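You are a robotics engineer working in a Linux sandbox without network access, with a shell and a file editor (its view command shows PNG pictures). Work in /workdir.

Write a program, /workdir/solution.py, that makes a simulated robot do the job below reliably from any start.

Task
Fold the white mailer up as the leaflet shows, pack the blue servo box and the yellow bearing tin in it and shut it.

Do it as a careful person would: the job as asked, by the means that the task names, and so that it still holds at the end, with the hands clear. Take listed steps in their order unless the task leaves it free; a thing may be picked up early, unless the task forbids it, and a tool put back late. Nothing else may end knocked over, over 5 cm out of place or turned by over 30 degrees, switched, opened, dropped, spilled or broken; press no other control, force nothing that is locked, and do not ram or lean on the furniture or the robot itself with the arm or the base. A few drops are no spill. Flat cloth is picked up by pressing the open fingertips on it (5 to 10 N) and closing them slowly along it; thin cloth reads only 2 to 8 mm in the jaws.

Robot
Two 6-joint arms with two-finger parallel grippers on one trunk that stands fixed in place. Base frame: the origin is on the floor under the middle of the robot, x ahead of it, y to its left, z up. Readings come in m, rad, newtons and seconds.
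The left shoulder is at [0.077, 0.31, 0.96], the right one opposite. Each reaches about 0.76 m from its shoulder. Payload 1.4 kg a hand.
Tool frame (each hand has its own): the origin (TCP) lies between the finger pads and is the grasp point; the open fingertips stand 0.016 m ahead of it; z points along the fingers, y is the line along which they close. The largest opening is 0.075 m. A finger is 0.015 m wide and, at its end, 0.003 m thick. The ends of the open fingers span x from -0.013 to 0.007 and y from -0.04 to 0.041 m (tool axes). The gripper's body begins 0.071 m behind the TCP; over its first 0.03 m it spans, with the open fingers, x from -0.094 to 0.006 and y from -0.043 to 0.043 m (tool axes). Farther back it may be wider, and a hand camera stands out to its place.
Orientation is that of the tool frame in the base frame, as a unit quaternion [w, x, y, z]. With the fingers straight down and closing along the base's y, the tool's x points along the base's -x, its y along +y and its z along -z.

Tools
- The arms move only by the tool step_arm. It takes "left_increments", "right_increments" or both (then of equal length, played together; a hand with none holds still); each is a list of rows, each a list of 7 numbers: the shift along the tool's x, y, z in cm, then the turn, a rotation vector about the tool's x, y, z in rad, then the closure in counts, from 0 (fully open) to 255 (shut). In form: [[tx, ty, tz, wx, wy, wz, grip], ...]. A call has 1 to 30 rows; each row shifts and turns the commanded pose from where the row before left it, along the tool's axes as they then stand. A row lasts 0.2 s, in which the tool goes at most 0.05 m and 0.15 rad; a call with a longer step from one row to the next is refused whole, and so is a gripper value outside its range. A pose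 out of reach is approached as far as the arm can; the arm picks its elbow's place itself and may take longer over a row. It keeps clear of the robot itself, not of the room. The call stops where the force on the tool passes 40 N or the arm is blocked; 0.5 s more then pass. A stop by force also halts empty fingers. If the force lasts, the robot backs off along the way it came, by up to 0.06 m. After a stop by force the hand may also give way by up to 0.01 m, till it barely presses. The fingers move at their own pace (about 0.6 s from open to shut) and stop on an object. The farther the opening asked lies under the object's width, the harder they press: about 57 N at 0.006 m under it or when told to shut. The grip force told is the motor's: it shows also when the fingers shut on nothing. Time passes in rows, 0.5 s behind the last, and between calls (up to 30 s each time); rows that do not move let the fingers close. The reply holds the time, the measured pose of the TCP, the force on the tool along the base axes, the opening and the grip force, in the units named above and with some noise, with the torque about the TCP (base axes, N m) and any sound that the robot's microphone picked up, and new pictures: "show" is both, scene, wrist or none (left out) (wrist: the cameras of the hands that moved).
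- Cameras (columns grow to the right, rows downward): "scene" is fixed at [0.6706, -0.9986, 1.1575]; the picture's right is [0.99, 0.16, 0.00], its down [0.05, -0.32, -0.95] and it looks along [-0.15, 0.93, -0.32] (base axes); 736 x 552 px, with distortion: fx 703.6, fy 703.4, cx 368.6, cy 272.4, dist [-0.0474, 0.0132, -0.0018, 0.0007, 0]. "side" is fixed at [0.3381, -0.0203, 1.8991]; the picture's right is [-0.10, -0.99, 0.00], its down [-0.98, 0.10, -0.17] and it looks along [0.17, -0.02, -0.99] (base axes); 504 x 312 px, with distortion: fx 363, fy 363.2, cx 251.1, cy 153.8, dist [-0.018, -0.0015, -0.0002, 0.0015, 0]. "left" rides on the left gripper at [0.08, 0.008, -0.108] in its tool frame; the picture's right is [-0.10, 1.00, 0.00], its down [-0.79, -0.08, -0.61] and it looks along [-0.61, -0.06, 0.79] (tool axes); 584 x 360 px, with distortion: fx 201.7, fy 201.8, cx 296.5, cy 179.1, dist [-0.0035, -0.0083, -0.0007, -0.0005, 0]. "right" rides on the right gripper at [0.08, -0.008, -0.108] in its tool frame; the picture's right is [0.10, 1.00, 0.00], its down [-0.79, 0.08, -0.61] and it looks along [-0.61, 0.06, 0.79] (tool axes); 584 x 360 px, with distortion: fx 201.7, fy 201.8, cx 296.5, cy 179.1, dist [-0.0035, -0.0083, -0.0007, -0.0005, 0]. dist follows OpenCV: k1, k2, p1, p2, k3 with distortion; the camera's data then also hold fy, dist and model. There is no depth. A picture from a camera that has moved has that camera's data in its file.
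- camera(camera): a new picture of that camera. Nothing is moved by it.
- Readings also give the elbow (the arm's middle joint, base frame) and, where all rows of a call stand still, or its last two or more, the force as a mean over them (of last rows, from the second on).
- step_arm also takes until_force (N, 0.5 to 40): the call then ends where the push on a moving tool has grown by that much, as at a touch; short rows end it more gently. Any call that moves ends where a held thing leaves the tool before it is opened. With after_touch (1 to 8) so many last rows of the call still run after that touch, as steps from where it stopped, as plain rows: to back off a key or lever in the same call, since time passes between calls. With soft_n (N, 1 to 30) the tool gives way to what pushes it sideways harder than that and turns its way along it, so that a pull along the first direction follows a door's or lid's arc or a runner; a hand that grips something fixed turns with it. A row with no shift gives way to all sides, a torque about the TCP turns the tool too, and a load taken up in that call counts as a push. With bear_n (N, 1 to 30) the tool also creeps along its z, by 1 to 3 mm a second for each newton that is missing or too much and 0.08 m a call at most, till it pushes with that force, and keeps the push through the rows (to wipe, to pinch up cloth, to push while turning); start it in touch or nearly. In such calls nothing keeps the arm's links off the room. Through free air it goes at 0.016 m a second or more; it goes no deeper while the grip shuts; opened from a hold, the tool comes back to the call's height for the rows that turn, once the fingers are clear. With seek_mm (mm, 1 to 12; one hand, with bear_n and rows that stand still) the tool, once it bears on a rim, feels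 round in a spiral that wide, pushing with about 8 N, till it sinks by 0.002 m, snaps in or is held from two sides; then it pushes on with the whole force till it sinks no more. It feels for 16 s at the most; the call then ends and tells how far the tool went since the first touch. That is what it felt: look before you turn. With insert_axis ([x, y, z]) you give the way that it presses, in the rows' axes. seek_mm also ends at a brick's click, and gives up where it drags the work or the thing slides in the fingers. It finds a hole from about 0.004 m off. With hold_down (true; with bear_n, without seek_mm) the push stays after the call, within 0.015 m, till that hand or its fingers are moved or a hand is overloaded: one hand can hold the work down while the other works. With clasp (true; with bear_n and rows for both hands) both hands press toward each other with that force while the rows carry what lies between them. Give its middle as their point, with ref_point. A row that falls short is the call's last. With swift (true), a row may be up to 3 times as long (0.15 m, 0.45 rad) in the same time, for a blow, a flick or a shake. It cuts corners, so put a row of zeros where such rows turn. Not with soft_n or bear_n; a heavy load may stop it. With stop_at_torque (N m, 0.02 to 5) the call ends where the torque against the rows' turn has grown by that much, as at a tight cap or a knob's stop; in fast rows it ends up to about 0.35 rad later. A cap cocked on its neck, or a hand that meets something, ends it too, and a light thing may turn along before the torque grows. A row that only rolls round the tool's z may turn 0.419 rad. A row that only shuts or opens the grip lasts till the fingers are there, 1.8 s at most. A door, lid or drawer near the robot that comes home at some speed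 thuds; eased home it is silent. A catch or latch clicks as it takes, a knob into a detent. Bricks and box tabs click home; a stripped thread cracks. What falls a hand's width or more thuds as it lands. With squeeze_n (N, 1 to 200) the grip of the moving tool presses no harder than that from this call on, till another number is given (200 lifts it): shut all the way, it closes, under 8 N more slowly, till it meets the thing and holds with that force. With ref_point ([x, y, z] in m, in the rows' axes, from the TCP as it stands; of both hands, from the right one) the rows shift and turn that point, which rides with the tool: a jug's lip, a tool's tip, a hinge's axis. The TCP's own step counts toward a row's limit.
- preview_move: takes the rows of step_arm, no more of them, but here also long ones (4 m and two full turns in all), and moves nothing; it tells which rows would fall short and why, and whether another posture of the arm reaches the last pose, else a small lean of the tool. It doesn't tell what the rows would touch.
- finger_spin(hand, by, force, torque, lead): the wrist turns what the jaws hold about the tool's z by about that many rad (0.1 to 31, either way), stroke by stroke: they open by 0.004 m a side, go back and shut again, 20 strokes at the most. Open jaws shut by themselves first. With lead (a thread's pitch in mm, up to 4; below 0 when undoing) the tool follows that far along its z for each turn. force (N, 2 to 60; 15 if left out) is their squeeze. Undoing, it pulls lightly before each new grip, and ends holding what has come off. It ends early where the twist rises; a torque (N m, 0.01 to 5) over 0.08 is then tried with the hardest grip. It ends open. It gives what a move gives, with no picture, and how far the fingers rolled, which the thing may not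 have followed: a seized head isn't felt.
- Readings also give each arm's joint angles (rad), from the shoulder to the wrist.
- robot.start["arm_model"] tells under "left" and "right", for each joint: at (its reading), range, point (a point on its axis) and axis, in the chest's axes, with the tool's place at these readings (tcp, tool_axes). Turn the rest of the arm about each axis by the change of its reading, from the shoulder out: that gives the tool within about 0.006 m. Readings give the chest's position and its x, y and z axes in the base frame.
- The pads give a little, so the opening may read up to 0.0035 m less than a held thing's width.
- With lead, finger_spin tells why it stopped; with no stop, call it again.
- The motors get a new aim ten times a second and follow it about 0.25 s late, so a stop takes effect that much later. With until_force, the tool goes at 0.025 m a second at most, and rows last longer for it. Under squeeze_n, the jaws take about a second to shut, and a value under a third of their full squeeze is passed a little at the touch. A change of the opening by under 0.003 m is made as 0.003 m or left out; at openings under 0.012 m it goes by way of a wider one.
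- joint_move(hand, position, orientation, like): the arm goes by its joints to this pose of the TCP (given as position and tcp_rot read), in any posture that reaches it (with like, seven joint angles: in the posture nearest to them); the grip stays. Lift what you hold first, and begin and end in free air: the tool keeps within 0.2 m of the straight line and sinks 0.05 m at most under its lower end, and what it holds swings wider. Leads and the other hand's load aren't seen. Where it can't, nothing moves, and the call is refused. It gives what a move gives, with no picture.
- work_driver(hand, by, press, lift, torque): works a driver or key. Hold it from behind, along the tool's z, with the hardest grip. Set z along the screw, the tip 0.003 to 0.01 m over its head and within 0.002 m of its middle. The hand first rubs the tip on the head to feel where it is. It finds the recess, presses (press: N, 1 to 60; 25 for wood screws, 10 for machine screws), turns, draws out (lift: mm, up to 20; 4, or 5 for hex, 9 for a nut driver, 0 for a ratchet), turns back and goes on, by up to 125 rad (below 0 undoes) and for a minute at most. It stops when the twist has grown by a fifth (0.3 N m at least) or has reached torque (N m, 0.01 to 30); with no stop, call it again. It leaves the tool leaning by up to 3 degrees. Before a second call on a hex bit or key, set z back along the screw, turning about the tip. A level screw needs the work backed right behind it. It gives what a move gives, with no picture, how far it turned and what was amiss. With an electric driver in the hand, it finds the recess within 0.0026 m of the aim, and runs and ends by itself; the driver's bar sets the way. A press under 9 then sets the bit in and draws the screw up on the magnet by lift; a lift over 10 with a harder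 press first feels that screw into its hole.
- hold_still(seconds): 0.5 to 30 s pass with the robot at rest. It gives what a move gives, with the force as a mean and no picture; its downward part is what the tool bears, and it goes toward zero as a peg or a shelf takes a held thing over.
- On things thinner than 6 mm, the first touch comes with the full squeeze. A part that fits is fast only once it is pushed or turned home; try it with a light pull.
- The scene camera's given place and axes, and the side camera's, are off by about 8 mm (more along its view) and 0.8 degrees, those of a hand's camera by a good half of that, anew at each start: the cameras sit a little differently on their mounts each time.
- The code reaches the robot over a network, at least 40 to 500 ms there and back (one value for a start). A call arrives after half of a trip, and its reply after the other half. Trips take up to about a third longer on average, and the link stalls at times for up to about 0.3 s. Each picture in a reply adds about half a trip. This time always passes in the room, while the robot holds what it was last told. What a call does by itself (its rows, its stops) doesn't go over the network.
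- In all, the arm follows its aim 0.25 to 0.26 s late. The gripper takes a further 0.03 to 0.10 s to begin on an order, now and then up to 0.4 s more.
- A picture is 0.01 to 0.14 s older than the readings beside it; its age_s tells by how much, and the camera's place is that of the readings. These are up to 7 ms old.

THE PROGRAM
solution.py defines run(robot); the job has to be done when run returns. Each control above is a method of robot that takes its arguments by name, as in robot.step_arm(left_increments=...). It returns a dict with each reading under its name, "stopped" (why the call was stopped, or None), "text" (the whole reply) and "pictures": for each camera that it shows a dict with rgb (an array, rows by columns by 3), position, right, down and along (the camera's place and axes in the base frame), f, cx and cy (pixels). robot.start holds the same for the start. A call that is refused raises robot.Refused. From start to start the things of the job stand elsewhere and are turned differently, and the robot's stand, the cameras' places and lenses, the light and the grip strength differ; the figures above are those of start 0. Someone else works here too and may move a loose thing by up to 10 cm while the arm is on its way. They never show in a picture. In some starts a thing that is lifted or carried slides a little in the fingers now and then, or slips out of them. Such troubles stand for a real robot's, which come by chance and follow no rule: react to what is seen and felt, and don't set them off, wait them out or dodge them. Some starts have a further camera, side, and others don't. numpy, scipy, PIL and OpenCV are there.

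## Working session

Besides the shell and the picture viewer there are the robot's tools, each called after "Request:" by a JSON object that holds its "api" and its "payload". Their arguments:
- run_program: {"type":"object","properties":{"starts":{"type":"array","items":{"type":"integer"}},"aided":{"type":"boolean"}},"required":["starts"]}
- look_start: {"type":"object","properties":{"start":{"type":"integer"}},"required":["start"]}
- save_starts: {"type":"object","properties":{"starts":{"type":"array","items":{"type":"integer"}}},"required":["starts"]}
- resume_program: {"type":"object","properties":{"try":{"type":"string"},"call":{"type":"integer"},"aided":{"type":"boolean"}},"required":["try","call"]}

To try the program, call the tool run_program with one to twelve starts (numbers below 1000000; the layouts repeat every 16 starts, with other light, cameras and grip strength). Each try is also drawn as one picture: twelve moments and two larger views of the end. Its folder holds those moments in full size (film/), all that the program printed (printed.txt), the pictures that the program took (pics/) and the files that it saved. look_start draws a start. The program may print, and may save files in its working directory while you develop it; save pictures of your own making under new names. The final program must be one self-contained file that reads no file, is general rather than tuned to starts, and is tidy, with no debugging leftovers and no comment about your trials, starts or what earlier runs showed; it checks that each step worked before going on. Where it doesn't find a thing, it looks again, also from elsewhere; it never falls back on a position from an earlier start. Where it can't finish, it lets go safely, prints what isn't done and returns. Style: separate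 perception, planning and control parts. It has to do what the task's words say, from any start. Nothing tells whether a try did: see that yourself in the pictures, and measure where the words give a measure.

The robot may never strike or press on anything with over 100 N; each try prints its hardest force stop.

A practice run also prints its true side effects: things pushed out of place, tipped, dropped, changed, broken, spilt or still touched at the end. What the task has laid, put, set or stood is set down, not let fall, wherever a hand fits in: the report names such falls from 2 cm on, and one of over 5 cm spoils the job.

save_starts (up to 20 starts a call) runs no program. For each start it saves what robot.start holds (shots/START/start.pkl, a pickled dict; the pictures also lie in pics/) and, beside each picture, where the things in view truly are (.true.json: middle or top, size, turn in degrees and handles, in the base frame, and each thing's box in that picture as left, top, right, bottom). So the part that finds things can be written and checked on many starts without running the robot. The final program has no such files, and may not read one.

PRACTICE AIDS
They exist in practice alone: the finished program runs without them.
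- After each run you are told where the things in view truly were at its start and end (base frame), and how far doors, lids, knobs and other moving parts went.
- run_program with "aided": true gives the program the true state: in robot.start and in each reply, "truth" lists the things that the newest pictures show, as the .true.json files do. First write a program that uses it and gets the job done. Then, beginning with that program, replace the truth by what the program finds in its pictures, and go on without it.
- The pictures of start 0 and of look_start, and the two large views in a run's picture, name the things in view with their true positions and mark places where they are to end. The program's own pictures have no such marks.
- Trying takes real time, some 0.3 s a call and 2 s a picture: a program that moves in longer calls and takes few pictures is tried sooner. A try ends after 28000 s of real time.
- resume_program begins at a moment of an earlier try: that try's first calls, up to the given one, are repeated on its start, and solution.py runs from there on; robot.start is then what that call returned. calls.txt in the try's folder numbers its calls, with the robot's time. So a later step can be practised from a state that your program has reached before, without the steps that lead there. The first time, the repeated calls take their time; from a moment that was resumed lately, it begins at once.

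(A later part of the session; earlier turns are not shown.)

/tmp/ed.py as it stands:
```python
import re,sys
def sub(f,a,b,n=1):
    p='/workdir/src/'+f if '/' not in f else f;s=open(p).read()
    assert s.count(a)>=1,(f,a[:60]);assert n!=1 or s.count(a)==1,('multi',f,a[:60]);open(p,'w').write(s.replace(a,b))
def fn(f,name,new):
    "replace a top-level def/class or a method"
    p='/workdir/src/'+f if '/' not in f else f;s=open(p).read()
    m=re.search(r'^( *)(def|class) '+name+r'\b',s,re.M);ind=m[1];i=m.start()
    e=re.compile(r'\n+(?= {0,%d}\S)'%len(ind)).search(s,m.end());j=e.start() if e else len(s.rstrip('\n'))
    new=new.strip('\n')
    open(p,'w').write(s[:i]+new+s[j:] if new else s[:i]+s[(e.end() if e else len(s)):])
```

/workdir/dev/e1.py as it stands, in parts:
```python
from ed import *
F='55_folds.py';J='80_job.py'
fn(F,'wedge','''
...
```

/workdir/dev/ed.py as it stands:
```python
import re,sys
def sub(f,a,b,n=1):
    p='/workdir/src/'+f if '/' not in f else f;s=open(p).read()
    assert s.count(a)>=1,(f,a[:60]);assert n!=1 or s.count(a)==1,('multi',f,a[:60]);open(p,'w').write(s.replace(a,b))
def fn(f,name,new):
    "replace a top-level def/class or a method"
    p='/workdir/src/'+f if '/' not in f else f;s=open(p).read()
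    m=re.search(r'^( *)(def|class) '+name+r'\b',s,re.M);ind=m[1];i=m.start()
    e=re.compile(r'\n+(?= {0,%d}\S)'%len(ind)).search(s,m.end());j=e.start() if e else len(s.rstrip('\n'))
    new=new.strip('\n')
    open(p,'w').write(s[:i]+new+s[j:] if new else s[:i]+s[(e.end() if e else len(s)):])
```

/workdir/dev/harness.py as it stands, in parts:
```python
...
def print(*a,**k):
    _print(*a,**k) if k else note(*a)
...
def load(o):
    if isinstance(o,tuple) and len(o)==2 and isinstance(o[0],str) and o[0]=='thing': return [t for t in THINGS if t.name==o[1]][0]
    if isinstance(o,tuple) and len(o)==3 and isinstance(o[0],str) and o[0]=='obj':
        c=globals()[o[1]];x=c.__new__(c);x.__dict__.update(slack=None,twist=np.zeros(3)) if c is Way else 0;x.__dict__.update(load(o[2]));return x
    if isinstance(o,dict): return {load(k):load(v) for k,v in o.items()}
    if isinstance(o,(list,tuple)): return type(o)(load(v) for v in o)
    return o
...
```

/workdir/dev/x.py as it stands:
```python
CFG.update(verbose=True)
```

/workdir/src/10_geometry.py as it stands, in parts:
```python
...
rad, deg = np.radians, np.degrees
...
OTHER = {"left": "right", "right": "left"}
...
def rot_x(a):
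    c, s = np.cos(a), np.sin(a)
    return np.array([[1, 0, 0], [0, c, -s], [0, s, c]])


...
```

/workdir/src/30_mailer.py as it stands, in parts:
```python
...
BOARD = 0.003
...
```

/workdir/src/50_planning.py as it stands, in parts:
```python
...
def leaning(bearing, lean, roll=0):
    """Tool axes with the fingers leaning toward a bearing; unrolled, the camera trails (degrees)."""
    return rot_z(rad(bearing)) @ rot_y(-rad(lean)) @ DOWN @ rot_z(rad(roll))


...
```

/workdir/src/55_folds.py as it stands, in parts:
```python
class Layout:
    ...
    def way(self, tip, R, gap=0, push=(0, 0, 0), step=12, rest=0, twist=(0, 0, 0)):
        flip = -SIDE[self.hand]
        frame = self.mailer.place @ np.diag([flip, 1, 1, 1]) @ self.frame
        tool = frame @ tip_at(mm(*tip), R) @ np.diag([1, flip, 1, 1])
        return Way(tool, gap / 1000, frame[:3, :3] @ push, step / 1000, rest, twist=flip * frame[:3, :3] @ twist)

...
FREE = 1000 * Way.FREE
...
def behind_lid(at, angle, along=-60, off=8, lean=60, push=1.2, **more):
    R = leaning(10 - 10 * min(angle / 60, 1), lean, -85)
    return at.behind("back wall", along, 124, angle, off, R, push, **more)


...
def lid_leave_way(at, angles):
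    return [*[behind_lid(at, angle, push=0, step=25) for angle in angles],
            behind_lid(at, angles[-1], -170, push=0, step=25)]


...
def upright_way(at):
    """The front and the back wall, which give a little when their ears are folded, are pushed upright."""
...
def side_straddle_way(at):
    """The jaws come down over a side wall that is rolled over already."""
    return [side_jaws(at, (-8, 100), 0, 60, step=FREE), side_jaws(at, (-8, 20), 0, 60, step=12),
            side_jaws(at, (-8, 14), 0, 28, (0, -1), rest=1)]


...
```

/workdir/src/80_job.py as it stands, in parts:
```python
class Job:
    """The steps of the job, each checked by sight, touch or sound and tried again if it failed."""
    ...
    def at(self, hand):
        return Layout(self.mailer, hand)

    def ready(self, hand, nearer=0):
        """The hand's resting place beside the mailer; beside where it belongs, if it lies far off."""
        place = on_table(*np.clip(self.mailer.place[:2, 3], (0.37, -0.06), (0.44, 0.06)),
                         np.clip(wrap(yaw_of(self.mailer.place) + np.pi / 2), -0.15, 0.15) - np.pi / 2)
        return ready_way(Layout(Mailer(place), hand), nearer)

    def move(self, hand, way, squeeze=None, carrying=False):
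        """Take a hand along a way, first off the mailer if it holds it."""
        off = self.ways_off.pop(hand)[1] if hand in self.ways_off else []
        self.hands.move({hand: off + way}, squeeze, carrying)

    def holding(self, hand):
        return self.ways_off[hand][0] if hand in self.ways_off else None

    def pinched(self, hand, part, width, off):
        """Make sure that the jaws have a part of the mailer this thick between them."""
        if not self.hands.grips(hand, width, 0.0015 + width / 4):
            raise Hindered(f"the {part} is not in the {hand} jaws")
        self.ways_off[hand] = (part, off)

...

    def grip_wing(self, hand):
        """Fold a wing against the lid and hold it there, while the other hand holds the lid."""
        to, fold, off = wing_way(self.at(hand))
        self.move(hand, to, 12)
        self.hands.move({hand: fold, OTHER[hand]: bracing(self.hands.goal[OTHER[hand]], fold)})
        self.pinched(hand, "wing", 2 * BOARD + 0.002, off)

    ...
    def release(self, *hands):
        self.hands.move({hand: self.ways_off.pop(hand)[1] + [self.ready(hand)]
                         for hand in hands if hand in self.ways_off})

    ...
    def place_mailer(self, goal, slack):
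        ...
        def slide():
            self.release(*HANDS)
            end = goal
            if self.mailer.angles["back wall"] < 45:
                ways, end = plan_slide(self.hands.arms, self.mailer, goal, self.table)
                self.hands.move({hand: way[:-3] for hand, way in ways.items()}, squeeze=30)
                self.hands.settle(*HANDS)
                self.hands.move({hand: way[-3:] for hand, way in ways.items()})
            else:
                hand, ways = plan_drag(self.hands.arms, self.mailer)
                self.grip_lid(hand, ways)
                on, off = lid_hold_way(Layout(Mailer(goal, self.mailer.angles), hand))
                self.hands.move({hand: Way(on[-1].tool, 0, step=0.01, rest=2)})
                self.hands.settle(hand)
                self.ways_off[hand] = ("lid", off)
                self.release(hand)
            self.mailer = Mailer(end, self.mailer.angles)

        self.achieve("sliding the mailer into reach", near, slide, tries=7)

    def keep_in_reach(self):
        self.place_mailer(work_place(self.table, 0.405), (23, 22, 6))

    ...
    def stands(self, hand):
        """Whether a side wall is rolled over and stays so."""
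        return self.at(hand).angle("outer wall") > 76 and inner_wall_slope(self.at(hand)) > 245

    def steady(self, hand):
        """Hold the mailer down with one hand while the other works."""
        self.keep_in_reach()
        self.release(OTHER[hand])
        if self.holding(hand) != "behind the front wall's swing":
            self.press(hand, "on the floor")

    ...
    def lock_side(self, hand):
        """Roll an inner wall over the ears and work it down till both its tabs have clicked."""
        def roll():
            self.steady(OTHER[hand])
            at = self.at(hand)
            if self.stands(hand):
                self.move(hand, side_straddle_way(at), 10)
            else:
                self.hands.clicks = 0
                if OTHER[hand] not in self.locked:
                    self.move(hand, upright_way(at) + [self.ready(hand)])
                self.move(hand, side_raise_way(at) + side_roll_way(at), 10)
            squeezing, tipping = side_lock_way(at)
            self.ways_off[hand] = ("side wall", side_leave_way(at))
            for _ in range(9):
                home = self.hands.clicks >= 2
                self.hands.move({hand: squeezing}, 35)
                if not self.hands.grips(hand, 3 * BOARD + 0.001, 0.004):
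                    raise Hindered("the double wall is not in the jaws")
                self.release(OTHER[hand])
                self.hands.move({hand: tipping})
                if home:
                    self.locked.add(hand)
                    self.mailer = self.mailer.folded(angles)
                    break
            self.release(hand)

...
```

```bash
cd /workdir/dev; for s in 30 33 34; do ./seg 126_start$s sides right 150 | head -40; done; ./seg 126_start32 sides END | head -10; for s in 29 31 32 30 33 34; do grep -B3 "== sides" ../runs/126_start$s/log.txt | grep -v gather| cut -c1-150; done
```

```text
## 126_start30
 255 roll l[-189 -33 137] w0/44 F2 FW=83 BW=84 LBE=80 @403,18,-87
 258 roll l[-88 -18 13] w28/0 F2 LFE=89 LBE=89 LOW=89 LWT=75 LIW=86
 259 roll l[-95 -18 13] w9/35 F2 LWT=70 LIW=110
 260 release r[193 -29 138] w0/15 F3 ROW=41 @403,19,-87
 261 roll l[-91 -21 14] w17/0 F2 LWT=75 LIW=104 @400,23,-88
 262 roll l[-94 -22 15] w9/37 F3 @401,20,-88
 #263 heard: click, click
 263 roll l[-91 -21 14] w17/0 F4 FW=88 BW=87 LWT=80 LIW=99 @399,23,-89
 264 roll l[-95 -20 14] w9/36 F1 @401,20,-87
 265 roll l[-91 -21 14] w17/0 F2 @401,23,-88
 266 release l[-186 -29 139] w2/0 F2 RBE=83
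LOOK 271 [27] q0.23 @411,2,-91
== left call 272 t=945
 273 press l[-36 9 11] w0/33 F21 @401,23,-88
 276 roll r[88 -22 11] w28/1 F4 RFE=89 RBE=89 ROW=89 RWT=92 RIW=70 @401,22,-88
 277 roll r[95 -23 13] w9/37 F2 RWT=72 RIW=108
 278 release l[-191 -25 139] w0/33 F1 @401,21,-88
 #279 heard: click, click
 279 roll r[93 -24 12] w18/0 F3 RWT=83 RIW=96 @398,17,-86
 280 roll r[95 -25 12] w9/35 F1 @402,18,-88
 281 roll r[92 -20 11] w17/0 F3 @394,15,-86
 282 release r[186 -28 138] w0/33 F6
LOOK 287 [28] q0.28 @405,-4,-89
## 126_start33
 248 roll l[-189 -25 137] w0/31 F3 FW=83 BW=85 @417,8,-89
 251 roll l[-86 -17 11] w28/1 F2 LFE=90 LBE=90 LOW=90 LWT=89 LIW=72
 252 roll l[-94 -18 12] w9/36 F1 LWT=70 LIW=110
 253 release r[193 -28 138] w0/42 F2
 #254 heard: click, click
 254 roll l[-92 -24 11] w17/0 F1 FW=87 LWT=80 LIW=99 ROW=42 @414,11,-92
 255 roll l[-95 -22 12] w9/36 F4 @416,8,-90
 256 roll l[-92 -23 10] w17/0 F3 BW=88 @415,12,-91
 257 release l[-185 -29 139] w0/24 F1
LOOK 262 [26] q0.26 RIW=31 @415,3,-93
== left call 263 t=895
 264 press l[-37 8 10] w0/24 F23 @415,12,-91
 267 roll r[87 -18 13] w27/1 F3 RFE=89 RBE=89 ROW=89 RWT=98 RIW=62 @416,12,-91
 268 roll r[94 -19 14] w9/40 F3 RWT=72 RIW=109 @416,11,-91
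 269 release l[-190 -27 138] w0/24 F2
 #270 heard: click, click
 270 roll r[92 -18 12] w17/0 F4 RWT=82 RIW=97 @409,6,-89
 271 roll r[94 -20 12] w9/36 F2 @411,8,-90
 272 roll r[92 -22 12] w17/0 F2 @412,7,-88
 273 release r[187 -34 137] w0/22 F1
LOOK 278 [27] q0.29 @411,-1,-90
## 126_start34
 250 roll l[-189 -23 141] w0/37 F3 FW=82 BW=85 LBE=81 LLW=10 @413,4,-92
 253 roll l[-87 -15 16] w27/0 F4 LFE=91 LBE=89 LOW=90 LWT=86 LIW=75
 254 roll l[-94 -16 17] w9/37 F3 LWT=70 LIW=110
 255 release r[190 -28 138] w0/41 F3 ROW=42
 #256 heard: click, click
 256 roll l[-93 -22 15] w17/0 F3 FW=88 LWT=80 LIW=99 @411,6,-95
 257 roll l[-95 -22 15] w9/36 F1 @412,4,-94
 258 roll l[-92 -22 15] w16/0 F1 @411,7,-95
 259 release l[-188 -30 141] w6/0 F3
LOOK 264 [26] q0.30 ROW=40 @397,1,-96
== left call 265 t=877
 266 grip_lid l[-62 61 120] w2/54 F1 BW=88 LLW=3 @407,7,-95
 267 slide l[-63 60 121] w2/54 F3 @417,7,-89
 268 settle l[-63 59 121] w2/54 F1 @417,6,-89
 269 release l[-193 -12 142] w0/41 F4 LLW=10
LOOK 274 [27] q0.31 @403,1,-90
 275 press l[-39 8 10] w0/42 F21 @417,6,-89
 278 roll r[87 -19 17] w28/5 F7 RFE=90 RBE=90 ROW=90 RWT=99 RIW=59
 279 roll r[94 -20 18] w9/34 F4 RWT=74 RIW=106
 280 release l[-192 -25 141] w0/41 F2
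 #281 heard: click, click
 281 roll r[94 -19 11] w18/0 F3 RWT=84 RIW=96 @412,6,-87
 282 roll r[95 -20 12] w9/33 F2 @413,7,-88
 283 roll r[93 -23 12] w17/0 F4 RWT=86 RIW=93 @415,6,-86
 284 release r[186 -33 138] w0/38 F2
LOOK 289 [28] q0.34 @401,-1,-87
## 126_start32
 247 roll l[-191 -23 138] w0/41 F1 FW=80 BW=85 LBE=81 LLW=10 @418,9,-93
 #249 row 26 (left hand): the held thing left the tool
 250 roll l[-86 -13 16] w28/1 F3 BW=82 LFE=89 LBE=89 LOW=89 LWT=59 LIW=101
 251 roll l[-95 -14 15] w8/39 F3 LIW=119
 252 release r[191 -30 136] w0/44 F1 ROW=39 @417,9,-93
 253 roll l[-93 -15 12] w16/1 F4 LWT=64 LIW=109 @409,12,-95
 254 roll l[-96 -15 12] w8/40 F2 LIW=114 @410,10,-94
 255 roll l[-93 -17 12] w16/1 F3 FW=82 LIW=107 @411,12,-95
 256 roll l[-95 -18 12] w8/40 F3 LWT=68 LIW=112 @413,10,-94
 248 stand_up l[-202  -23   72] w0/42 F3 LBE=93 LOW=47 LWT=42 @429,1,-94
LOOK 252 [26] q0.29 LOW=46 @425,4,-93
== sides call 253 t=858
 262 stand_up l[-205  -20   72] w0/46 F2 LBE=93 LOW=47 @415,-3,-91
LOOK 266 [27] q0.35 LOW=45 @414,1,-91
== sides call 267 t=1000
 238 stand_up l[-205  -18   70] w0/41 F7 LBE=93 LOW=47 @418,9,-93
LOOK 242 [25] q0.29 LOW=47 @413,3,-94 ERR LWT:41>54 LIW:27>15
== sides call 243 t=864
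 246 stand_up l[-205  -22   72] w0/45 F1 LBE=93 LOW=47 LWT=47 @403,18,-87
LOOK 250 [26] q0.32 LOW=46 @412,-1,-90 ERR LBE:93>81
== sides call 251 t=865
 239 stand_up l[-204  -23   70] w0/31 F6 LBE=94 LOW=47 LWT=47 @418,7,-90
LOOK 243 [25] q0.35 LOW=45 @416,-1,-91
== sides call 244 t=822
 241 stand_up l[-204  -22   72] w0/37 F4 LBE=93 LOW=47 @414,3,-93
LOOK 245 [25] q0.36 LOW=46 @400,-3,-94
== sides call 246 t=804
```

```bash
cd /workdir/dev; for s in 17 18 19 20 21 22 23 24; do ./seg 117_start$s sides left 130 | head -12; done; cat ../src/30_mailer.py | sed -n 1,145p
```

```text
## 117_start17
 240 roll l[-188 -22 141] w0/24 F2 FW=83 BW=84 L=-0 @416,5,-87
 #242 row 27 (left hand): the held thing left the tool
 243 roll l[-89 -15 13] w28/0 F2 LFE=89 LBE=89 LOW=89 LWT=78 LIW=84
 244 roll l[-95 -16 13] w9/35 F3 LWT=70 LIW=110
 245 release r[193 -27 137] w0/45 F3 ROW=42 @415,5,-88
 #246 heard: click, click
 246 roll l[-93 -19 13] w17/0 F5 FW=88 BW=87 LWT=79 LIW=100 @412,9,-89
 247 roll l[-96 -21 12] w9/37 F2 @413,6,-89
 248 roll l[-92 -26 13] w17/0 F4 @415,9,-91
 249 release l[-185 -33 138] w0/29 F3
LOOK 254 [25] q0.32 @413,1,-92
## 117_start18
## 117_start19
 281 roll l[-192 -23 139] w0/39 F3 FW=83 BW=85 @398,10,-88
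 284 roll l[-89 -14 17] w27/1 F5 LFE=90 LBE=90 LOW=90 LWT=89 LIW=70
 285 roll l[-97 -14 19] w9/35 F2 LWT=70 LIW=110
 286 release r[184 -26 135] w0/20 F3 ROW=43
 #287 heard: click, click
 287 roll l[-93 -15 17] w17/0 F5 FW=88 BW=88 LWT=80 LIW=99 @393,13,-89
 288 roll l[-96 -17 17] w9/34 F1 @394,10,-89
 289 roll l[-94 -16 16] w17/0 F3 @391,12,-90
 290 release l[-190 -22 141] w0/10 F2
LOOK 295 [30] q0.33 ROW=40 @401,6,-92
## 117_start20
 281 roll l[-188 -26 138] w0/36 F3 FW=81 @397,4,-96
 #283 row 29 (left hand): the held thing left the tool
 284 roll l[-88 -18 14] w27/1 F4 LFE=89 LBE=89 LOW=89 LWT=76 LIW=87
 285 roll l[-95 -18 14] w9/36 F4 LWT=69 LIW=111
 286 release r[194 -32 137] w0/44 F2
 287 roll l[-93 -21 13] w17/0 F4 LWT=76 LIW=103 @391,6,-98
 288 roll l[-95 -23 13] w9/36 F1 @393,3,-97
 #289 heard: click, click
 289 roll l[-93 -24 13] w17/0 F2 FW=88 BW=87 LWT=80 LIW=99 @393,4,-99
 290 roll l[-95 -28 12] w9/35 F1 @397,3,-97
 291 roll l[-92 -23 13] w17/0 F3 @394,5,-98
## 117_start21
 247 roll l[-192 -25 141] w0/24 F4 FW=82 BW=86 LLW=10 @405,-5,-96
 250 roll l[-88 -18 15] w28/0 F3 BW=83 LFE=89 LBE=89 LOW=89 LWT=76 LIW=84
 251 roll l[-96 -18 15] w9/36 F4 LWT=70 LIW=110
 252 release r[189 -25 139] w0/12 F1
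 253 roll l[-93 -20 12] w17/0 F2 LWT=75 LIW=104 @402,0,-97
 254 roll l[-96 -21 13] w9/33 F1 @402,-3,-97
 #255 heard: click, click
 255 roll l[-94 -22 13] w17/0 F3 FW=87 BW=88 LWT=79 LIW=101 ROW=42 @402,-1,-98
 256 roll l[-96 -21 13] w9/31 F2 @404,-4,-96
 257 roll l[-93 -25 13] w17/0 F5 @405,-2,-98
 258 release l[-189 -32 140] w0/10 F1
## 117_start22
## 117_start23
## 117_start24
 229 roll l[-192 -23 140] w0/38 F3 FW=83 BW=85 @419,-2,-90
 232 roll l[-89 -14 15] w29/0 F4 LFE=89 LBE=89 LOW=89 LWT=85 LIW=75
 233 roll l[-97 -14 15] w9/37 F3 LWT=69 LIW=111
 234 release r[190 -25 139] w0/38 F3 @419,-1,-90
 #235 heard: click, click
 235 roll l[-94 -15 13] w17/0 F3 FW=87 BW=88 LWT=79 LIW=100 ROW=42 @413,3,-92
 236 roll l[-97 -15 13] w9/37 F2 @415,0,-90
 237 roll l[-94 -16 14] w17/0 F5 @414,3,-92
 238 release l[-188 -25 140] w5/0 F3
LOOK 243 [23] q0.34 @409,9,-92
# ======================================================================================
# The mailer: its die line in mm, from the middle of the floor, x right, y toward the lid
# ======================================================================================

BOARD = 0.003


def mirrored(outline):
    return [(-x, y) for x, y in outline[::-1]]


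def both_halves(half):
    return list(half) + mirrored(half)


def flipped(outline):
    return [(x, -y) for x, y in outline[::-1]]


EAR = [(95, 60.3), (144.7, 60.3), (147.9, 63.5), (147.9, 98.7), (124, 112.3), (95, 114.6)]
WING = [(87.3, 118.7), (101, 122), (112.2, 130.3), (124.7, 143.9), (137.8, 165.2),
        (137.8, 202.2), (87.3, 219.6)]
TUCK = [(83.4, 225.3), (83.4, 258.5), (80.8, 267.5), (73.3, 275.2), (63.5, 277.8)]
NOTCH = [(0, -106), (7.5, -108.5), (11.5, -116.8)]

# name: (parent, a point on the crease, the crease's direction, outline anticlockwise)
PANELS = {
    "floor": (None, None, None, both_halves([(98.3, -56.5), (98.3, 56.5)])),
    "front wall": ("floor", (0, -56.5), (-1, 0),
                   mirrored(NOTCH[1:]) + NOTCH + [(95, -116.8), (95, -56.5), (-95, -56.5),
                                                  (-95, -116.8)]),
    "back wall": ("floor", (0, 56.5), (1, 0), both_halves([(95, 56.5), (95, 115.5)])),
    "lid": ("back wall", (0, 115.5), (1, 0), both_halves([(87.3, 115.5), (87.3, 225.3)])),
    "tuck flap": ("lid", (0, 225.3), (1, 0), both_halves(TUCK)),
}
for _hand, _s in SIDE.items():
    for _name, _parent, _crease, _outline in (
        ("front ear", "front wall", 95, flipped(EAR)),
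        ("back ear", "back wall", 95, EAR),
        ("lid wing", "lid", 87.3, WING),
        ("outer wall", "floor", 98.3, [(98.3, -58.3), (157.3, -58.3), (157.3, 58.3), (98.3, 58.3)]),
        ("wall top", f"{_hand} outer wall", 157.3,
         [(157.3, -54.4), (164.2, -54.4), (164.2, 54.4), (157.3, 54.4)]),
        ("inner wall", f"{_hand} wall top", 164.2,
         [(164.2, -54.4), (222.8, -51.6), (222.8, 51.6), (164.2, 54.4)]),
    ):
        PANELS[f"{_hand} {_name}"] = (_parent, (_s * _crease, 0), (0, -_s),
                                      _outline if _s > 0 else mirrored(_outline))
CREASES = [name for name in PANELS if name != "floor"]
SIDE_CREASES = ("outer wall", "wall top", "inner wall")
LOCKED = {"outer wall": 90, "wall top": 83, "inner wall": 98, "front ear": 90, "back ear": 90,
          "front wall": 89, "back wall": 89}


def panel_poses(angles):
    """For each panel the transform from the flat blank to its place at these angles (degrees)."""
    poses = {"floor": np.eye(4)}
    for name in CREASES:
        parent, point, direction, _ = PANELS[name]
        hinge = np.append(mm(*point), BOARD / 2)
        R = rot_exp(np.append(direction, 0) * rad(angles.get(name, 0.0)))
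        poses[name] = poses[parent] @ pose(hinge - R @ hinge, R)
    return poses


PARENTS = [list(PANELS).index(parent) if parent else -1 for parent, *_ in PANELS.values()]
PANEL_MAP = np.full((1200, 1200), -1, np.int8)
for _k, (*_, _outline) in enumerate(PANELS.values()):
    cv2.fillPoly(PANEL_MAP, [np.round(np.array(_outline) * 2 + 600).astype(np.int32)], _k)


def panel_at(x, y):
    """The number of the panel at these places (m) of the flat blank, or -1."""
    return PANEL_MAP[tuple((np.clip(v, -0.299, 0.299) * 2000 + 600.5).astype(int) for v in (y, x))]


def blank_mask(x, y):
    return panel_at(x, y) >= 0


def blank_rim(step=4.0):
    """Points on the outer rim of the flat blank's upper face, and their outward normals."""
    points, normals = [], []
    for *_, outline in PANELS.values():
        for a, b in zip(np.array(outline), np.roll(outline, -1, 0)):
            length = np.linalg.norm(b - a)
            count = int(length / step) if length > 9 else 0
            for t in (np.arange(count) + 0.5) / max(count, 1):
                points.append((a + t * (b - a)) / 1000)
                normals.append([(b[1] - a[1]) / length, (a[0] - b[0]) / length])
    points, normals = np.array(points), np.array(normals)
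    outside = ~blank_mask(*(points + 0.005 * normals).T)
    at_tab = (abs(points[:, 0]) > 0.22) & (abs(abs(points[:, 1]) - 0.03) < 0.014)
    keep = outside & ~at_tab
    return (np.column_stack([points[keep], np.full(keep.sum(), BOARD)]),
            np.column_stack([normals[keep], np.zeros(keep.sum())]))


def crease_frame(name, angles):
    """A frame on a crease, in its parent's under side: x along it, y out over the unfolded flap."""
    parent, point, direction, _ = PANELS[name]
    frame = pose(mm(*point, 0), rot_z(np.arctan2(direction[1], direction[0])))
    return panel_poses(angles)[parent] @ frame


class Mailer:
    """The mailer's place on the table, and each crease's angle in degrees."""

    def __init__(self, place, angles=None):
        self.place = place
        self.angles = {**dict.fromkeys([*CREASES, "tilt"], 0.0), **(angles or {})}

    def poses(self):
        """The panels' poses in the room. The tilt is backward, about the back wall's foot."""
        foot = pose(mm(0, 56.5, 0))
        floor = self.place @ foot @ pose(R=rot_x(-rad(self.angles["tilt"]))) @ inverse(foot)
        return {name: floor @ T for name, T in panel_poses(self.angles).items()}

    def between(self, a, b):
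        """The corners of those panels whose planes part two points."""
        return [apply(T, [mm(*corner, 1.5) for corner in PANELS[name][3]]) for name, T in self.poses().items()
                if apply(inverse(T), [a, b + 0.01 * UP])[:, 2].prod() < 0]

    def folded(self, angles):
        return Mailer(self.place, {**self.angles, **angles})


class Thing:
    """A thing to pack.

    Its colour is a channel that it reflects, one that it swallows, and their least contrast. A white
    label runs along one side of its top. Turns (degrees) leave it alike for the jaws, grip (mm) is
    where along it they take it, and slot (mm) is its place in the mailer.
    """

    def __init__(self, name, size, colour, label, turns, grip, slot):
        self.name, self.size, self.colour, self.label = name, size, colour, label
        self.turns, self.grip, self.slot = turns, grip, slot
        self.round = len(turns) > 4


THINGS = (Thing("blue servo box", mm(75, 46, 20), (2, 0, 0.6), 0.016, (0, 180), -9, (-33, 3)),
          Thing("yellow bearing tin", mm(49, 49, 16), (1, 2, 0.4), 0, range(0, 360, 15), 0, (32, -6)))

sed: can't read /workdir/runs/117_start23/log.txt: No such file or directory
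```

```bash
cd /workdir/dev; for s in 29 31 32 30 33 34; do ./seg 126_start$s tip sides 150 | grep -E "##|FW=|front_wall" | grep -v "^LOOK"| sed -E 's/ (L|R)(FE|BE|LW|OW|WT|IW)=[-0-9]+//g' | cut -c1-100; done
```

```text
## 126_start29
 183 front_wall l[-34 -93 109] w0/42 F3 FW=78 BW=81 @428,0,-94
 194 act l[-119 -33 104] w0/42 F3 FW=71
## 126_start31
 198 front_wall l[-41 -87 109] w0/42 F3 FW=80 BW=83 @414,-3,-91
 208 act l[-120 -32 104] w0/42 F2 FW=74
## 126_start32
 173 front_wall l[-44 -84 109] w0/44 F2 FW=79 L=1 @416,9,-93
 184 act l[-121 -27 104] w0/44 F3 FW=73
## 126_start30
 182 front_wall l[-44 -85 109] w0/44 F2 FW=82
 192 act l[-119 -31 103] w0/45 F1 FW=75 @401,19,-87
## 126_start33
 174 front_wall l[-39 -85 109] w0/44 F2 FW=82 @416,8,-90
 185 act l[-118 -30 103] w0/44 F2 FW=76 @417,8,-90
## 126_start34
 176 front_wall l[-41 -84 111] w0/40 F3 FW=82
 187 act l[-118 -28 105] w0/40 F3 FW=75
```

```bash
cd /workdir/dev; cat > e_.py <<'EOF'
from ed import *
sub('80_job.py','''            for _ in range(9):
                home = self.hands.clicks >= 2
''','''            for stroke in range(9):
                home = self.hands.clicks >= 2
                if stroke % 3 == 2 and not home and OTHER[hand] not in self.locked:
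                    self.move(OTHER[hand], upright_way(self.at(OTHER[hand])) + [self.ready(OTHER[hand])])
''')
sub('80_job.py','''self.hands.move({hand: squeezing}, 35)''','''self.hands.move({hand: squeezing}, 35)''')
EOF
python3 e_.py; echo "CFG.update(verbose=True,stop='left',fine=('roll',))" > x.py; ./mk dev/x.py
```

```text
(no output)
```

Request:
{"api": "resume_program", "payload": {"try": "126_start29", "call": 253, "aided": true}}

```text
start 29: the program ran to its end; ended at 1874 s after 522 calls; force stops 0; side effects: none; picture: runs/127_start29/film.png
truly, at the start (base frame, m): white mailer middle [0.317, -0.038, 0.741], turned -121.0 degrees; blue servo box middle [0.408, 0.28, 0.75], turned 88.0 degrees; white mailer inside top [0.321, -0.04, 0.743], turned -121.0 degrees; yellow bearing tin middle [0.461, -0.342, 0.748], turned 95.0 degrees; white mailer left front ear middle [0.307, 0.109, 0.741], turned to -0.0 degrees (shut 90.0, open 0.0); white mailer left outer wall middle [0.384, 0.072, 0.741], turned to -0.0 degrees (shut 90.0, open 0.0); white mailer left wall top middle [0.401, 0.1, 0.741], turned to 0.0 degrees (shut 90.0, open 0.0); white mailer left inner wall middle [0.418, 0.127, 0.741], turned to 0.0 degrees (shut 90.0, open 0.0); white mailer front wall middle [0.244, 0.007, 0.741], turned to 0.0 degrees (shut 90.0, open 0.0); white mailer left back ear middle [0.452, 0.021, 0.741], turned to 0.0 degrees (shut 90.0, open 0.0); white mailer back wall middle [0.391, -0.082, 0.741], turned to -0.0 degrees (shut 90.0, open 0.0); white mailer right front ear middle [0.183, -0.096, 0.741], turned to -0.0 degrees (shut 90.0, open 0.0); white mailer left lid wing middle [0.52, -0.034, 0.741], turned to 0.0 degrees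 (shut 90.0, open 0.0); white mailer right outer wall middle [0.251, -0.147, 0.741], turned to -0.0 degrees (shut 90.0, open 0.0); white mailer lid middle [0.463, -0.126, 0.741], turned to -0.0 degrees (shut 90.0, open 0.0); white mailer right back ear middle [0.328, -0.184, 0.741], turned to 0.0 degrees (shut 90.0, open 0.0)
truly, at the end (base frame, m): white mailer middle [0.44, 0.007, 0.741], turned -97.0 degrees; blue servo box middle [0.404, 0.414, 0.75], turned -161.0 degrees; white mailer inside top [0.444, 0.006, 0.743], turned -97.0 degrees; yellow bearing tin middle [0.453, -0.421, 0.748], turned 77.0 degrees; white mailer right inner wall middle [0.424, -0.127, 0.815], turned to 20.2 degrees (shut 90.0, open 0.0); white mailer left wall top middle [0.456, 0.14, 0.792], turned to 42.2 degrees (shut 90.0, open 0.0); white mailer right wall top middle [0.423, -0.135, 0.784], turned to 45.1 degrees (shut 90.0, open 0.0); white mailer left inner wall middle [0.452, 0.112, 0.802], turned to 71.1 degrees (shut 90.0, open 0.0); white mailer right lid wing middle [0.495, -0.109, 0.856], turned to 0.1 degrees (shut 90.0, open 0.0); white mailer left lid wing middle [0.516, 0.107, 0.856], turned to 11.9 degrees (shut 90.0, open 0.0); white mailer left front ear middle [0.413, 0.109, 0.774], turned to 81.2 degrees (shut 90.0, open 0.0); white mailer left outer wall middle [0.453, 0.123, 0.765], turned to 52.1 degrees (shut 90.0, open 0.0); white mailer right outer wall middle [0.426, -0.113, 0.761], turned to 41.4 degrees (shut 90.0, open 0.0); white mailer right front ear middle [0.39, -0.086, 0.774], turned to 82.7 degrees (shut 90.0, open 0.0); white mailer right back ear middle [0.463, -0.094, 0.772], turned to 83.3 degrees (shut 90.0, open 0.0); white mailer left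 back ear middle [0.486, 0.1, 0.772], turned to 83.0 degrees (shut 90.0, open 0.0)
truly, parts that move: white mailer left front ear turns from 90 (shut) to 0 (open) degrees: -0 at the start, -0.8 to 124.2 on the way, 81.2 at the end; white mailer left outer wall turns from 90 (shut) to 0 (open) degrees: -0 at the start, -0.1 to 91 on the way, 52.1 at the end; white mailer left wall top turns from 90 (shut) to 0 (open) degrees: 0 at the start, -0.9 to 77.2 on the way, 42.2 at the end; white mailer left inner wall turns from 90 (shut) to 0 (open) degrees: 0 at the start, 0 to 122.6 on the way, 71.1 at the end; white mailer front wall turns from 90 (shut) to 0 (open) degrees: 0 at the start, 0 to 129.1 on the way, 82.1 at the end; white mailer left back ear turns from 90 (shut) to 0 (open) degrees: 0 at the start, -21.7 to 95.9 on the way, 83 at the end; white mailer back wall turns from 90 (shut) to 0 (open) degrees: -0 at the start, -1.9 to 146.2 on the way, 85 at the end; white mailer right front ear turns from 90 (shut) to 0 (open) degrees: -0 at the start, -0.8 to 93.1 on the way, 82.7 at the end
```

```bash
cd /workdir/dev; ./lg 127_start29 1 130 | head -120
```

```text
resumed /workdir/runs/126_start29/ck_sides.pkl 0.0004
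 254 roll l[-54 -93 103] w0/42 F5 g[-54 -92 103] @429,1,-94
 255 roll l[-54 -94 37] w0/42 F2 g[-54 -92 38]
 256 roll l[-52 -73 49] w0/42 F1 g[-54 -73 50] FW=80
 257 roll l[-53 -64 50] w0/42 F4 g[-54 -61 52] FW=89 LFE=85
 258 roll l[-54 -89 41] w0/42 F3 g[-54 -87 42] FW=78 LFE=82
 259 roll l[-53 -88 108] w0/41 F2 g[-54 -87 107]
 260 roll l[-189 -28 140] w0/42 F1 g[-190 -26 140]
 261 roll l[-175 119 106] w0/42 F1 g[-175 120 107]
 262 roll l[-58 120 107] w0/42 F1 g[-60 121 107]
 263 roll l[-60 83 120] w0/42 F9 g[-60 85 122] BW=81
 264 roll l[-60 65 120] w0/42 F9 g[-60 57 126] BW=89 TF=-6
 265 roll l[-60 107 110] w0/42 F10 g[-60 109 113] BW=85 TF=-1
 266 roll l[-169 107 111] w0/42 F3 g[-170 109 113]
 267 roll l[-188 -30 139] w0/42 F4 g[-190 -26 140]
 268 roll l[-186 -45 93] w68/0 F4 g[-187 -43 94]
 269 roll l[-144 -21 66] w68/0 F3 g[-145 -20 67]
 270 roll l[-100 -22 60] w56/0 F3 g[-100 -20 61] LOW=68 LWT=46 LIW=42
 271 roll l[-83 -22 58] w56/1 F2 g[-84 -20 59] LFE=88 LBE=88 LOW=84
 272 roll l[-77 -23 63] w65/0 F3 g[-76 -20 65] LFE=91 LOW=90
 273 roll l[-75 -22 51] w55/1 F5 g[-73 -20 51] LFE=95 LBE=92 LWT=52 LIW=50
 274 roll l[-77 -21 43] w47/1 F5 g[-77 -20 41] LWT=59 LIW=62
 #275 row 5 (left hand): the held thing left the tool
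 276 roll l[-80 -21 34] w37/2 F6 g[-81 -20 28] LBE=96 LWT=52 LIW=89
 277 roll l[-85 -19 27] w31/3 F8 g[-85 -20 17] LFE=92 LBE=90 LIW=98
 #278 row 3 (left hand): the held thing left the tool
 279 roll l[-88 -16 22] w27/3 F8 g[-90 -20 12] LFE=89 LIW=106
 280 roll l[-96 -17 21] w8/32 F4 LWT=57 LIW=123
 281 release r[192 -28 138] w0/38 F3 FW=81 ROW=41 tilt 1
 282 roll l[-94 -15 23] w9/35 F18 g[-94 -20 14] LWT=60 LIW=119
 283 roll l[-95 -16 22] w15/36 F18 g[-94 -20 14] LWT=66 LIW=114
 284 roll l[-98 -17 21] w15/38 F8 g[-94 -20 14] @430,0,-94
 285 roll l[-96 -21 12] w20/1 F1 g[-95 -21 14] LIW=111 @423,11,-96
 286 roll l[-93 -21 11] w16/0 F4 g[-84 -16 14] LIW=107 @423,4,-96
 287 roll l[-96 -21 11] w8/38 F2 LIW=112 @424,1,-95
 288 roll l[-94 -20 13] w9/39 F14 g[-95 -17 14] LWT=69
 289 roll l[-96 -20 12] w15/36 F14 g[-95 -17 14] LWT=73 LIW=107 @425,-3,-95
 290 roll l[-98 -22 17] w15/33 F7 g[-98 -18 14] @426,-4,-96 tilt 2
 291 roll l[-98 -23 10] w20/0 F3 g[-99 -21 14] LWT=68 LIW=110 @423,9,-96
 292 roll l[-93 -24 11] w17/1 F3 g[-86 -17 14] LIW=107 @425,3,-96
 293 roll r[62 -87 103] w0/38 F3 g[60 -85 103]
 294 roll r[64 -89 36] w0/38 F2 g[60 -85 38]
 295 roll r[59 -70 49] w0/39 F3 g[60 -66 50] @428,3,-94 tilt 1
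 296 roll r[58 -70 51] w0/38 F2 g[57 -59 52] BW=82 @437,4,-90 tilt 1
 297 roll r[55 -102 42] w0/38 F3 g[52 -98 42] tilt 1
 298 roll r[54 -101 106] w0/39 F2 g[52 -98 107] tilt 1
 299 roll r[193 -49 139] w0/39 F2 g[191 -46 140] tilt 1
 300 roll r[188 98 105] w0/38 F8 g[186 101 107] tilt 1
 301 roll r[72 106 100] w0/39 F7 g[71 109 107] @436,4,-90 tilt 1
 302 roll r[62 85 117] w0/38 F8 g[69 74 122] @428,3,-95
 303 roll r[55 69 121] w0/39 F4 g[61 60 126] BW=86 @420,1,-100 tilt 1
 304 roll r[51 122 110] w0/38 F8 g[46 124 113] @420,2,-100
 305 roll r[161 135 111] w0/38 F9 g[157 137 113]
 306 roll r[193 3 139] w0/39 F4 g[191 4 140]
 307 roll l[-97 -25 11] w8/38 F1 LIW=113 @428,0,-95
 308 roll l[-95 -23 12] w9/40 F16 g[-95 -21 14] @427,0,-95
 309 roll l[-96 -24 12] w15/37 F12 g[-95 -20 14] LWT=76 LIW=105 @429,-2,-95
 310 roll l[-97 -25 18] w15/34 F7 g[-97 -22 14] @430,-4,-96 tilt 2
 311 roll l[-97 -28 10] w20/0 F5 g[-99 -25 14] LWT=69 LIW=109 @427,8,-96
 312 roll l[-94 -28 10] w17/1 F2 g[-87 -21 14] LWT=66 @429,2,-96
 313 roll l[-96 -29 10] w9/35 F1 LIW=112 @430,0,-95
 314 roll l[-95 -28 12] w9/37 F14 g[-95 -23 14] LWT=69
 315 roll l[-95 -28 12] w14/36 F14 g[-95 -23 14] LWT=76 LIW=105 @432,-3,-95
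 316 roll l[-97 -29 18] w14/33 F9 g[-98 -25 14] @434,-5,-96 tilt 3
 317 roll l[-98 -32 12] w20/2 F1 g[-99 -29 14] BW=83 LWT=69 LIW=109 @431,9,-96
 318 roll l[-94 -32 11] w17/1 F4 g[-86 -25 14] LWT=66 @433,2,-96
 319 roll l[-96 -32 11] w9/35 F2 LIW=112 @434,0,-95
 320 roll l[-94 -30 13] w9/37 F14 g[-95 -27 14] LWT=70 @433,0,-95
 321 roll l[-96 -31 12] w15/37 F15 g[-95 -26 14] LWT=74 LIW=106 @435,-4,-95
 322 roll l[-97 -33 16] w14/34 F8 g[-99 -28 14] @437,-5,-96 tilt 2
 323 roll l[-97 -34 15] w18/2 F1 g[-99 -32 14] LWT=66 LIW=112 @434,5,-96
 324 roll l[-94 -34 10] w17/1 F1 g[-89 -28 14] LIW=107 @437,2,-95
 325 roll r[62 -100 102] w0/39 F1 g[59 -98 103]
 326 roll r[63 -102 36] w0/39 F1 g[59 -98 38]
 327 roll r[63 -77 48] w0/39 F4 g[59 -79 50] @437,3,-95
 328 roll r[61 -70 51] w0/38 F3 g[59 -67 52] @441,3,-93
 329 roll r[60 -103 41] w0/39 F4 g[57 -99 42]
 330 roll r[61 -102 106] w0/38 F3 g[57 -99 107] @441,4,-93
 331 roll r[196 -41 138] w0/38 F2 g[194 -40 140]
 332 roll r[184 105 105] w0/38 F9 g[180 107 107]
 333 roll r[68 104 99] w0/38 F2 g[65 108 107]
 334 roll r[59 80 117] w0/38 F6 g[65 73 122] @434,1,-97 tilt 1
 335 roll r[52 65 121] w0/38 F5 g[58 56 126] BW=88 @426,-1,-102 tilt 2
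 336 roll r[46 118 111] w0/38 F9 g[41 120 113] @426,0,-102
 337 roll r[157 131 111] w0/38 F5 g[151 136 113] @426,0,-101
 338 roll r[192 0 139] w0/38 F4 g[190 1 140]
 339 roll l[-96 -34 11] w8/38 F2 LIW=112 @436,0,-95
 340 roll l[-94 -32 13] w9/39 F14 g[-94 -29 14] LWT=70 @435,1,-95
 341 roll l[-95 -33 12] w14/37 F14 g[-94 -28 14] LWT=76 LIW=104 @437,-4,-95
 342 roll l[-97 -34 18] w14/33 F8 g[-98 -30 14] @439,-6,-96 tilt 2
 343 roll l[-97 -34 12] w20/1 F3 g[-100 -34 14] BW=84 LWT=69 LIW=108 @434,9,-96
 344 roll l[-94 -35 11] w16/1 F4 g[-85 -28 14] @436,2,-96
 345 roll l[-97 -34 10] w8/36 F3 LIW=112 @437,0,-94
 346 roll l[-95 -33 12] w9/38 F14 g[-95 -28 14]
 347 roll l[-96 -35 12] w15/37 F13 g[-95 -28 14] LWT=77 LIW=103 @438,-1,-95
 348 roll l[-96 -36 19] w14/33 F8 g[-95 -31 14] @440,-2,-96 tilt 3
 349 roll l[-97 -37 15] w20/1 F1 g[-96 -35 14] LWT=64 LIW=112 @435,6,-97
 350 roll l[-94 -36 11] w16/1 F5 g[-88 -30 14] LIW=108 @438,1,-96
 351 roll l[-97 -36 11] w8/36 F4 LIW=114 @440,-1,-94
 352 roll l[-95 -34 13] w9/37 F15 g[-96 -31 14] LWT=67 @439,0,-94
 353 roll l[-95 -37 15] w14/36 F15 g[-95 -30 14] LWT=73 LIW=107 @441,-3,-95 tilt 1
 354 roll l[-97 -37 20] w14/36 F8 g[-97 -34 14] @443,-5,-96 tilt 3
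 355 roll l[-97 -35 15] w20/0 F2 g[-98 -38 14] LWT=63 LIW=112 @435,7,-96
 356 roll l[-94 -35 11] w16/1 F3 g[-87 -29 14] LIW=109 @437,2,-96
 357 roll r[63 -99 102] w0/38 F4 g[61 -97 103]
 358 roll r[66 -100 36] w0/38 F2 g[61 -97 38]
 359 roll r[63 -76 49] w0/39 F3 g[60 -78 50]
 360 roll r[60 -71 51] w0/38 F2 g[59 -66 52] @442,3,-93
 361 roll r[61 -103 42] w0/38 F1 g[57 -100 42]
 362 roll r[60 -102 106] w0/39 F3 g[57 -100 107]
 363 roll r[195 -44 139] w0/38 F2 g[193 -41 140]
 364 roll r[183 104 105] w0/39 F11 g[179 106 107]
 365 roll r[67 104 99] w0/38 F5 g[65 107 107]
 366 roll r[63 77 116] w0/38 F6 g[64 72 122] @437,2,-96 tilt 1
 367 roll r[53 65 121] w0/38 F4 g[60 52 126] BW=88 @426,-1,-102 tilt 1
 368 roll r[45 118 110] w0/38 F9 g[41 120 113]
 369 roll r[155 133 111] w0/38 F9 g[150 135 113] @427,-1,-102
 370 roll r[192 2 139] w0/38 F3 g[190 3 140]
 371 roll l[-97 -35 11] w8/36 F1 LWT=66 LIW=114 @437,0,-95
 372 roll l[-94 -34 13] w9/37 F15 g[-94 -30 14] @437,1,-95
```

```bash
cd /workdir/dev; for s in 29 31 32 33; do ./seg 126_start$s tip walls 150 | tail -12 | sed -E 's/ (L|R)(LW|OW|WT|IW)=[-0-9]+//g' | cut -c1-110; done; cat > t10.py <<'EOF'
import pickle,numpy as np,sys
np.set_printoptions(precision=1,suppress=True,linewidth=150)
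for s in (29,31,32,33,30):
    L=pickle.load(open(f'../runs/126_start{s}/lags.pkl','rb'))
    print(s)
    for l in L:
        if l['tag']=='front_wall' and l['hand']=='left': print(' ',l['n'],l['ok'],'push',l['push'],'lack',l['lack']*1000)
EOF
python3 t10.py
```

```text
 159 press r[148 -25 7] w0/21 F23 @379,28,-98
 164 back_wall l[-167 118 115] w0/42 F7 BW=85 LBE=-8 RBE=-8 @377,30,-97
 165 release r[194 -29 139] w0/20 F0
LOOK 170 [16] q0.35 BW=84 LBE=-7 RBE=-6 @374,32,-97
 171 grip_lid l[-61 65 118] w2/55 F1 @379,29,-97
 172 slide l[-62 65 118] w2/55 F0 @413,-2,-91
 173 settle l[-62 63 120] w2/55 F2 @421,-3,-91 tilt 1
 174 release l[-222 -52 140] w0/42 F3
LOOK 179 [17] q0.36 @416,-0,-90
 180 press r[40 17 11] w0/21 F23 @421,-3,-91
 183 front_wall l[-34 -93 109] w0/42 F3 FW=78 BW=81 @428,0,-94
LOOK 187 [18] q0.31 FW=79 @423,4,-94
 174 press r[144 -25 6] w0/0 F19 @394,-21,-94
 179 back_wall l[-168 112 113] w0/34 F2 BW=132 LBE=-9 RBE=-9 @391,-20,-93
 180 release r[191 -27 139] w0/0 F2
LOOK 185 [17] q0.39 BW=86 LBE=-10 RBE=-9 @390,-16,-93 ERR BW:132>86
 186 grip_lid l[-63 63 116] w2/61 F1 BW=86 @392,-20,-93
 187 slide l[-62 63 119] w2/60 F2 @411,-1,-90 tilt 1
 188 settle l[-62 63 119] w2/60 F1 @412,-4,-90 tilt 1
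 189 release l[-177 -36 140] w0/42 F3
LOOK 194 [18] q0.40 @411,-0,-90
 195 press r[36 16 9] w0/0 F23 @412,-4,-90
 198 front_wall l[-41 -87 109] w0/42 F3 FW=80 BW=83 LFE=-4 RFE=-4 @414,-3,-91
LOOK 202 [19] q0.28 FW=79 RFE=-7 @414,1,-90
## 126_start32
 149 press r[68 -9 7] w0/18 F18 BW=19 @410,10,-90
 152 lift_lid l[-185 125 87] w0/44 F5 BW=54 L=4 @417,7,-94
LOOK 156 [15] q0.41 BW=54 T=0 @412,2,-94
 158 press r[143 -24 5] w0/18 F17 @417,7,-93
 163 back_wall l[-170 111 114] w0/44 F3 BW=133 LBE=-9 RBE=-9 @415,8,-93
 164 release r[188 -27 136] w0/18 F3
LOOK 169 [16] q0.34 BW=85 LBE=-9 RBE=-10 @409,3,-94 ERR BW:133>85
 170 press r[33 15 9] w0/18 F21 BW=85 @415,8,-93
 173 front_wall l[-44 -84 109] w0/44 F2 FW=79 L=1 LFE=-3 RFE=-3 @416,9,-93
LOOK 177 [17] q0.25 FW=79 @412,3,-94
 150 press r[148 -23 5] w0/44 F18 @406,20,-97
 155 back_wall l[-169 109 118] w0/26 F4 BW=132 LBE=-8 RBE=-8 @403,21,-96
 156 release r[193 -25 139] w0/45 F2 L=1 @404,21,-96
LOOK 161 [15] q0.29 BW=85 LBE=-8 RBE=-8 @402,14,-97 ERR BW:132>85
 162 grip_lid l[-64 63 116] w2/58 F4 BW=86 @404,20,-96
 163 slide l[-64 64 116] w2/58 F3 @410,7,-89
 164 settle l[-63 63 119] w2/58 F3 @415,7,-89 tilt 1
 165 release l[-205 -21 137] w0/44 F2
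LOOK 170 [16] q0.34 @414,0,-90
 171 press r[34 17 9] w0/44 F21 BW=83 @415,7,-89
 174 front_wall l[-39 -85 109] w0/44 F2 FW=82 LFE=-13 RFE=-13 @416,8,-90
LOOK 178 [17] q0.32 FW=83 LFE=-13 RFE=-14 @415,-0,-91
29
  181 True push [ 1.3 -0.   1.6] lack [6.2 1.8 3.9]
  182 True push [ 3.3 -0.  -4.9] lack [ 9.7 -4.6  9. ]
  183 True push [0. 0. 0.] lack [-0.4 -0.9 -0.2]
31
  196 True push [ 1.3 -0.   1.6] lack [ 2.2 -0.3  2.7]
  197 True push [ 3.3 -0.  -4.9] lack [12.3 -4.5  9.3]
  198 True push [0. 0. 0.] lack [ 1.3 -0.3 -0.9]
32
  171 True push [ 1.3 -0.1  1.6] lack [-1.4  2.6 -3.1]
  172 True push [ 3.3 -0.2 -4.9] lack [10.7 -2.6  8.4]
  173 True push [0. 0. 0.] lack [-1.3 -1.5 -0.5]
33
  172 True push [ 1.3 -0.   1.6] lack [ 1.4  4.2 -0.3]
  173 True push [ 3.3 -0.  -4.9] lack [ 1.8 -2.2  5. ]
  174 True push [0. 0. 0.] lack [-0.1  0.1 -0.2]
30
  180 True push [ 1.3 -0.   1.6] lack [ 3.1  3.5 -2.5]
  181 True push [ 3.3 -0.  -4.9] lack [-2.6 -0.1  1.9]
  182 True push [0. 0. 0.] lack [ 1.3 -1.3 -1. ]
```

```bash
cd /workdir/dev; cat > e_.py <<'EOF'
from ed import *
sub('80_job.py','''                if stroke % 3 == 2 and not home and OTHER[hand] not in self.locked:
                    self.move(OTHER[hand], upright_way(self.at(OTHER[hand])) + [self.ready(OTHER[hand])])
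''','')
sub('80_job.py','''        def roll():
            self.steady(OTHER[hand])
            at = self.at(hand)
            if self.stands(hand):
                self.move(hand, side_straddle_way(at), 10)
            else:
                self.hands.clicks = 0
                if OTHER[hand] not in self.locked:
                    self.move(hand, upright_way(at) + [self.ready(hand)])
                self.move''','''        def roll():
            self.keep_in_reach()
            at = self.at(hand)
            if self.locked:
                self.steady(OTHER[hand])
            else:
                self.grip_front_wall(OTHER[hand])
                self.move(hand, upright_way(at) + [self.ready(hand)])
            if self.stands(hand):
                self.move(hand, side_straddle_way(at), 10)
            else:
                self.hands.clicks = 0
                self.move''')
sub('80_job.py','''                self.release(OTHER[hand])
                self.hands.move({hand: tipping})''','''                if self.locked:
                    self.release(OTHER[hand])
                self.hands.move({hand: tipping})''')
sub('80_job.py','''                    break
            self.release(hand)
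''','''                    break
            self.release(hand)
            self.release(OTHER[hand])
''')
sub('80_job.py','''    def grip_wing(self, hand):''','''    def grip_front_wall(self, hand):
        if self.holding(hand) != "front wall":
            on, off = front_wall_hold_way(self.at(hand))
            self.move(hand, on, 45)
            self.pinched(hand, "front wall", BOARD, off)

    def grip_wing(self, hand):''')
fn('55_folds.py','upright_way','''
def front_wall_hold_way(at):
    """The jaws hold the front wall upright and press the box to the table; and their way off.

    Where the wall leans out, its ears stand too high for a side wall to roll over them.
    """
    def jaws(y, z, gap, push=0, x=-45, **pace):
        return at.way((x, y, z), rot_x(rad(1.5)) @ leaning(0, 25), gap, (0, 0, -push), **pace)

    return ([jaws(-63, 105, 56, x=-70, step=FREE), jaws(-63, 75, 56), jaws(-63, 28, 56), jaws(-57, 28, 0, rest=6), jaws(-57, 28, 0, 14, rest=1)],
            [jaws(-57, 28, 0, 1), jaws(-60, 30, 40, rest=3), jaws(-60, 75, 40, step=20), jaws(-60, 105, 40, x=-70, step=FREE)])


def upright_way(at):
    """The back wall, which gives a little when its ears are folded, is pushed upright."""
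    return [behind_lid(at, 62, -175, push=0, step=FREE), behind_lid(at, 62, push=0, step=25), behind_lid(at, 80, push=0.3),
            behind_lid(at, 93, push=0.6, rest=3), *lid_leave_way(at, (68,))]
''')
EOF
python3 e_.py; cat > x.py <<'EOF'
CFG.update(verbose=True,stop='left',both=True)
_ach=Job.achieve
def _ach1(self,goal,done,act,aim=None,tries=3,check=None): return _ach(self,goal,done,act,aim,1 if 'lock' in goal else tries,check)
Job.achieve=_ach1
EOF
sed -i 's/for stroke in range(9)/for _ in range(6)/' ../src/80_job.py; ./mk dev/x.py; cat t9.py | head -30
```

```text
from core import *
arms={h:ArmModel(h,np.eye(4)) for h in HANDS}
for x,y,yaw in ((.382,0,-90),(.382,.022,-96),(.382,-.022,-84),(.382,.022,-80),(.405,0,-90),(.428,.022,-96),(.428,-.022,-84),(.428,-.022,-100)):
    m=Mailer(on_table(x,y,rad(yaw)),{'back wall':90,'lid':48})
    print(x,y,yaw,*[round(ease(arms['left'],[w]),1) for w in rim_hold_way(Layout(m,'left'))[0]],'|',*[round(ease(arms['right'],[w]),1) for w in tuck_way(Layout(m,'right'))+shut_way(Layout(m,'right'))])
```

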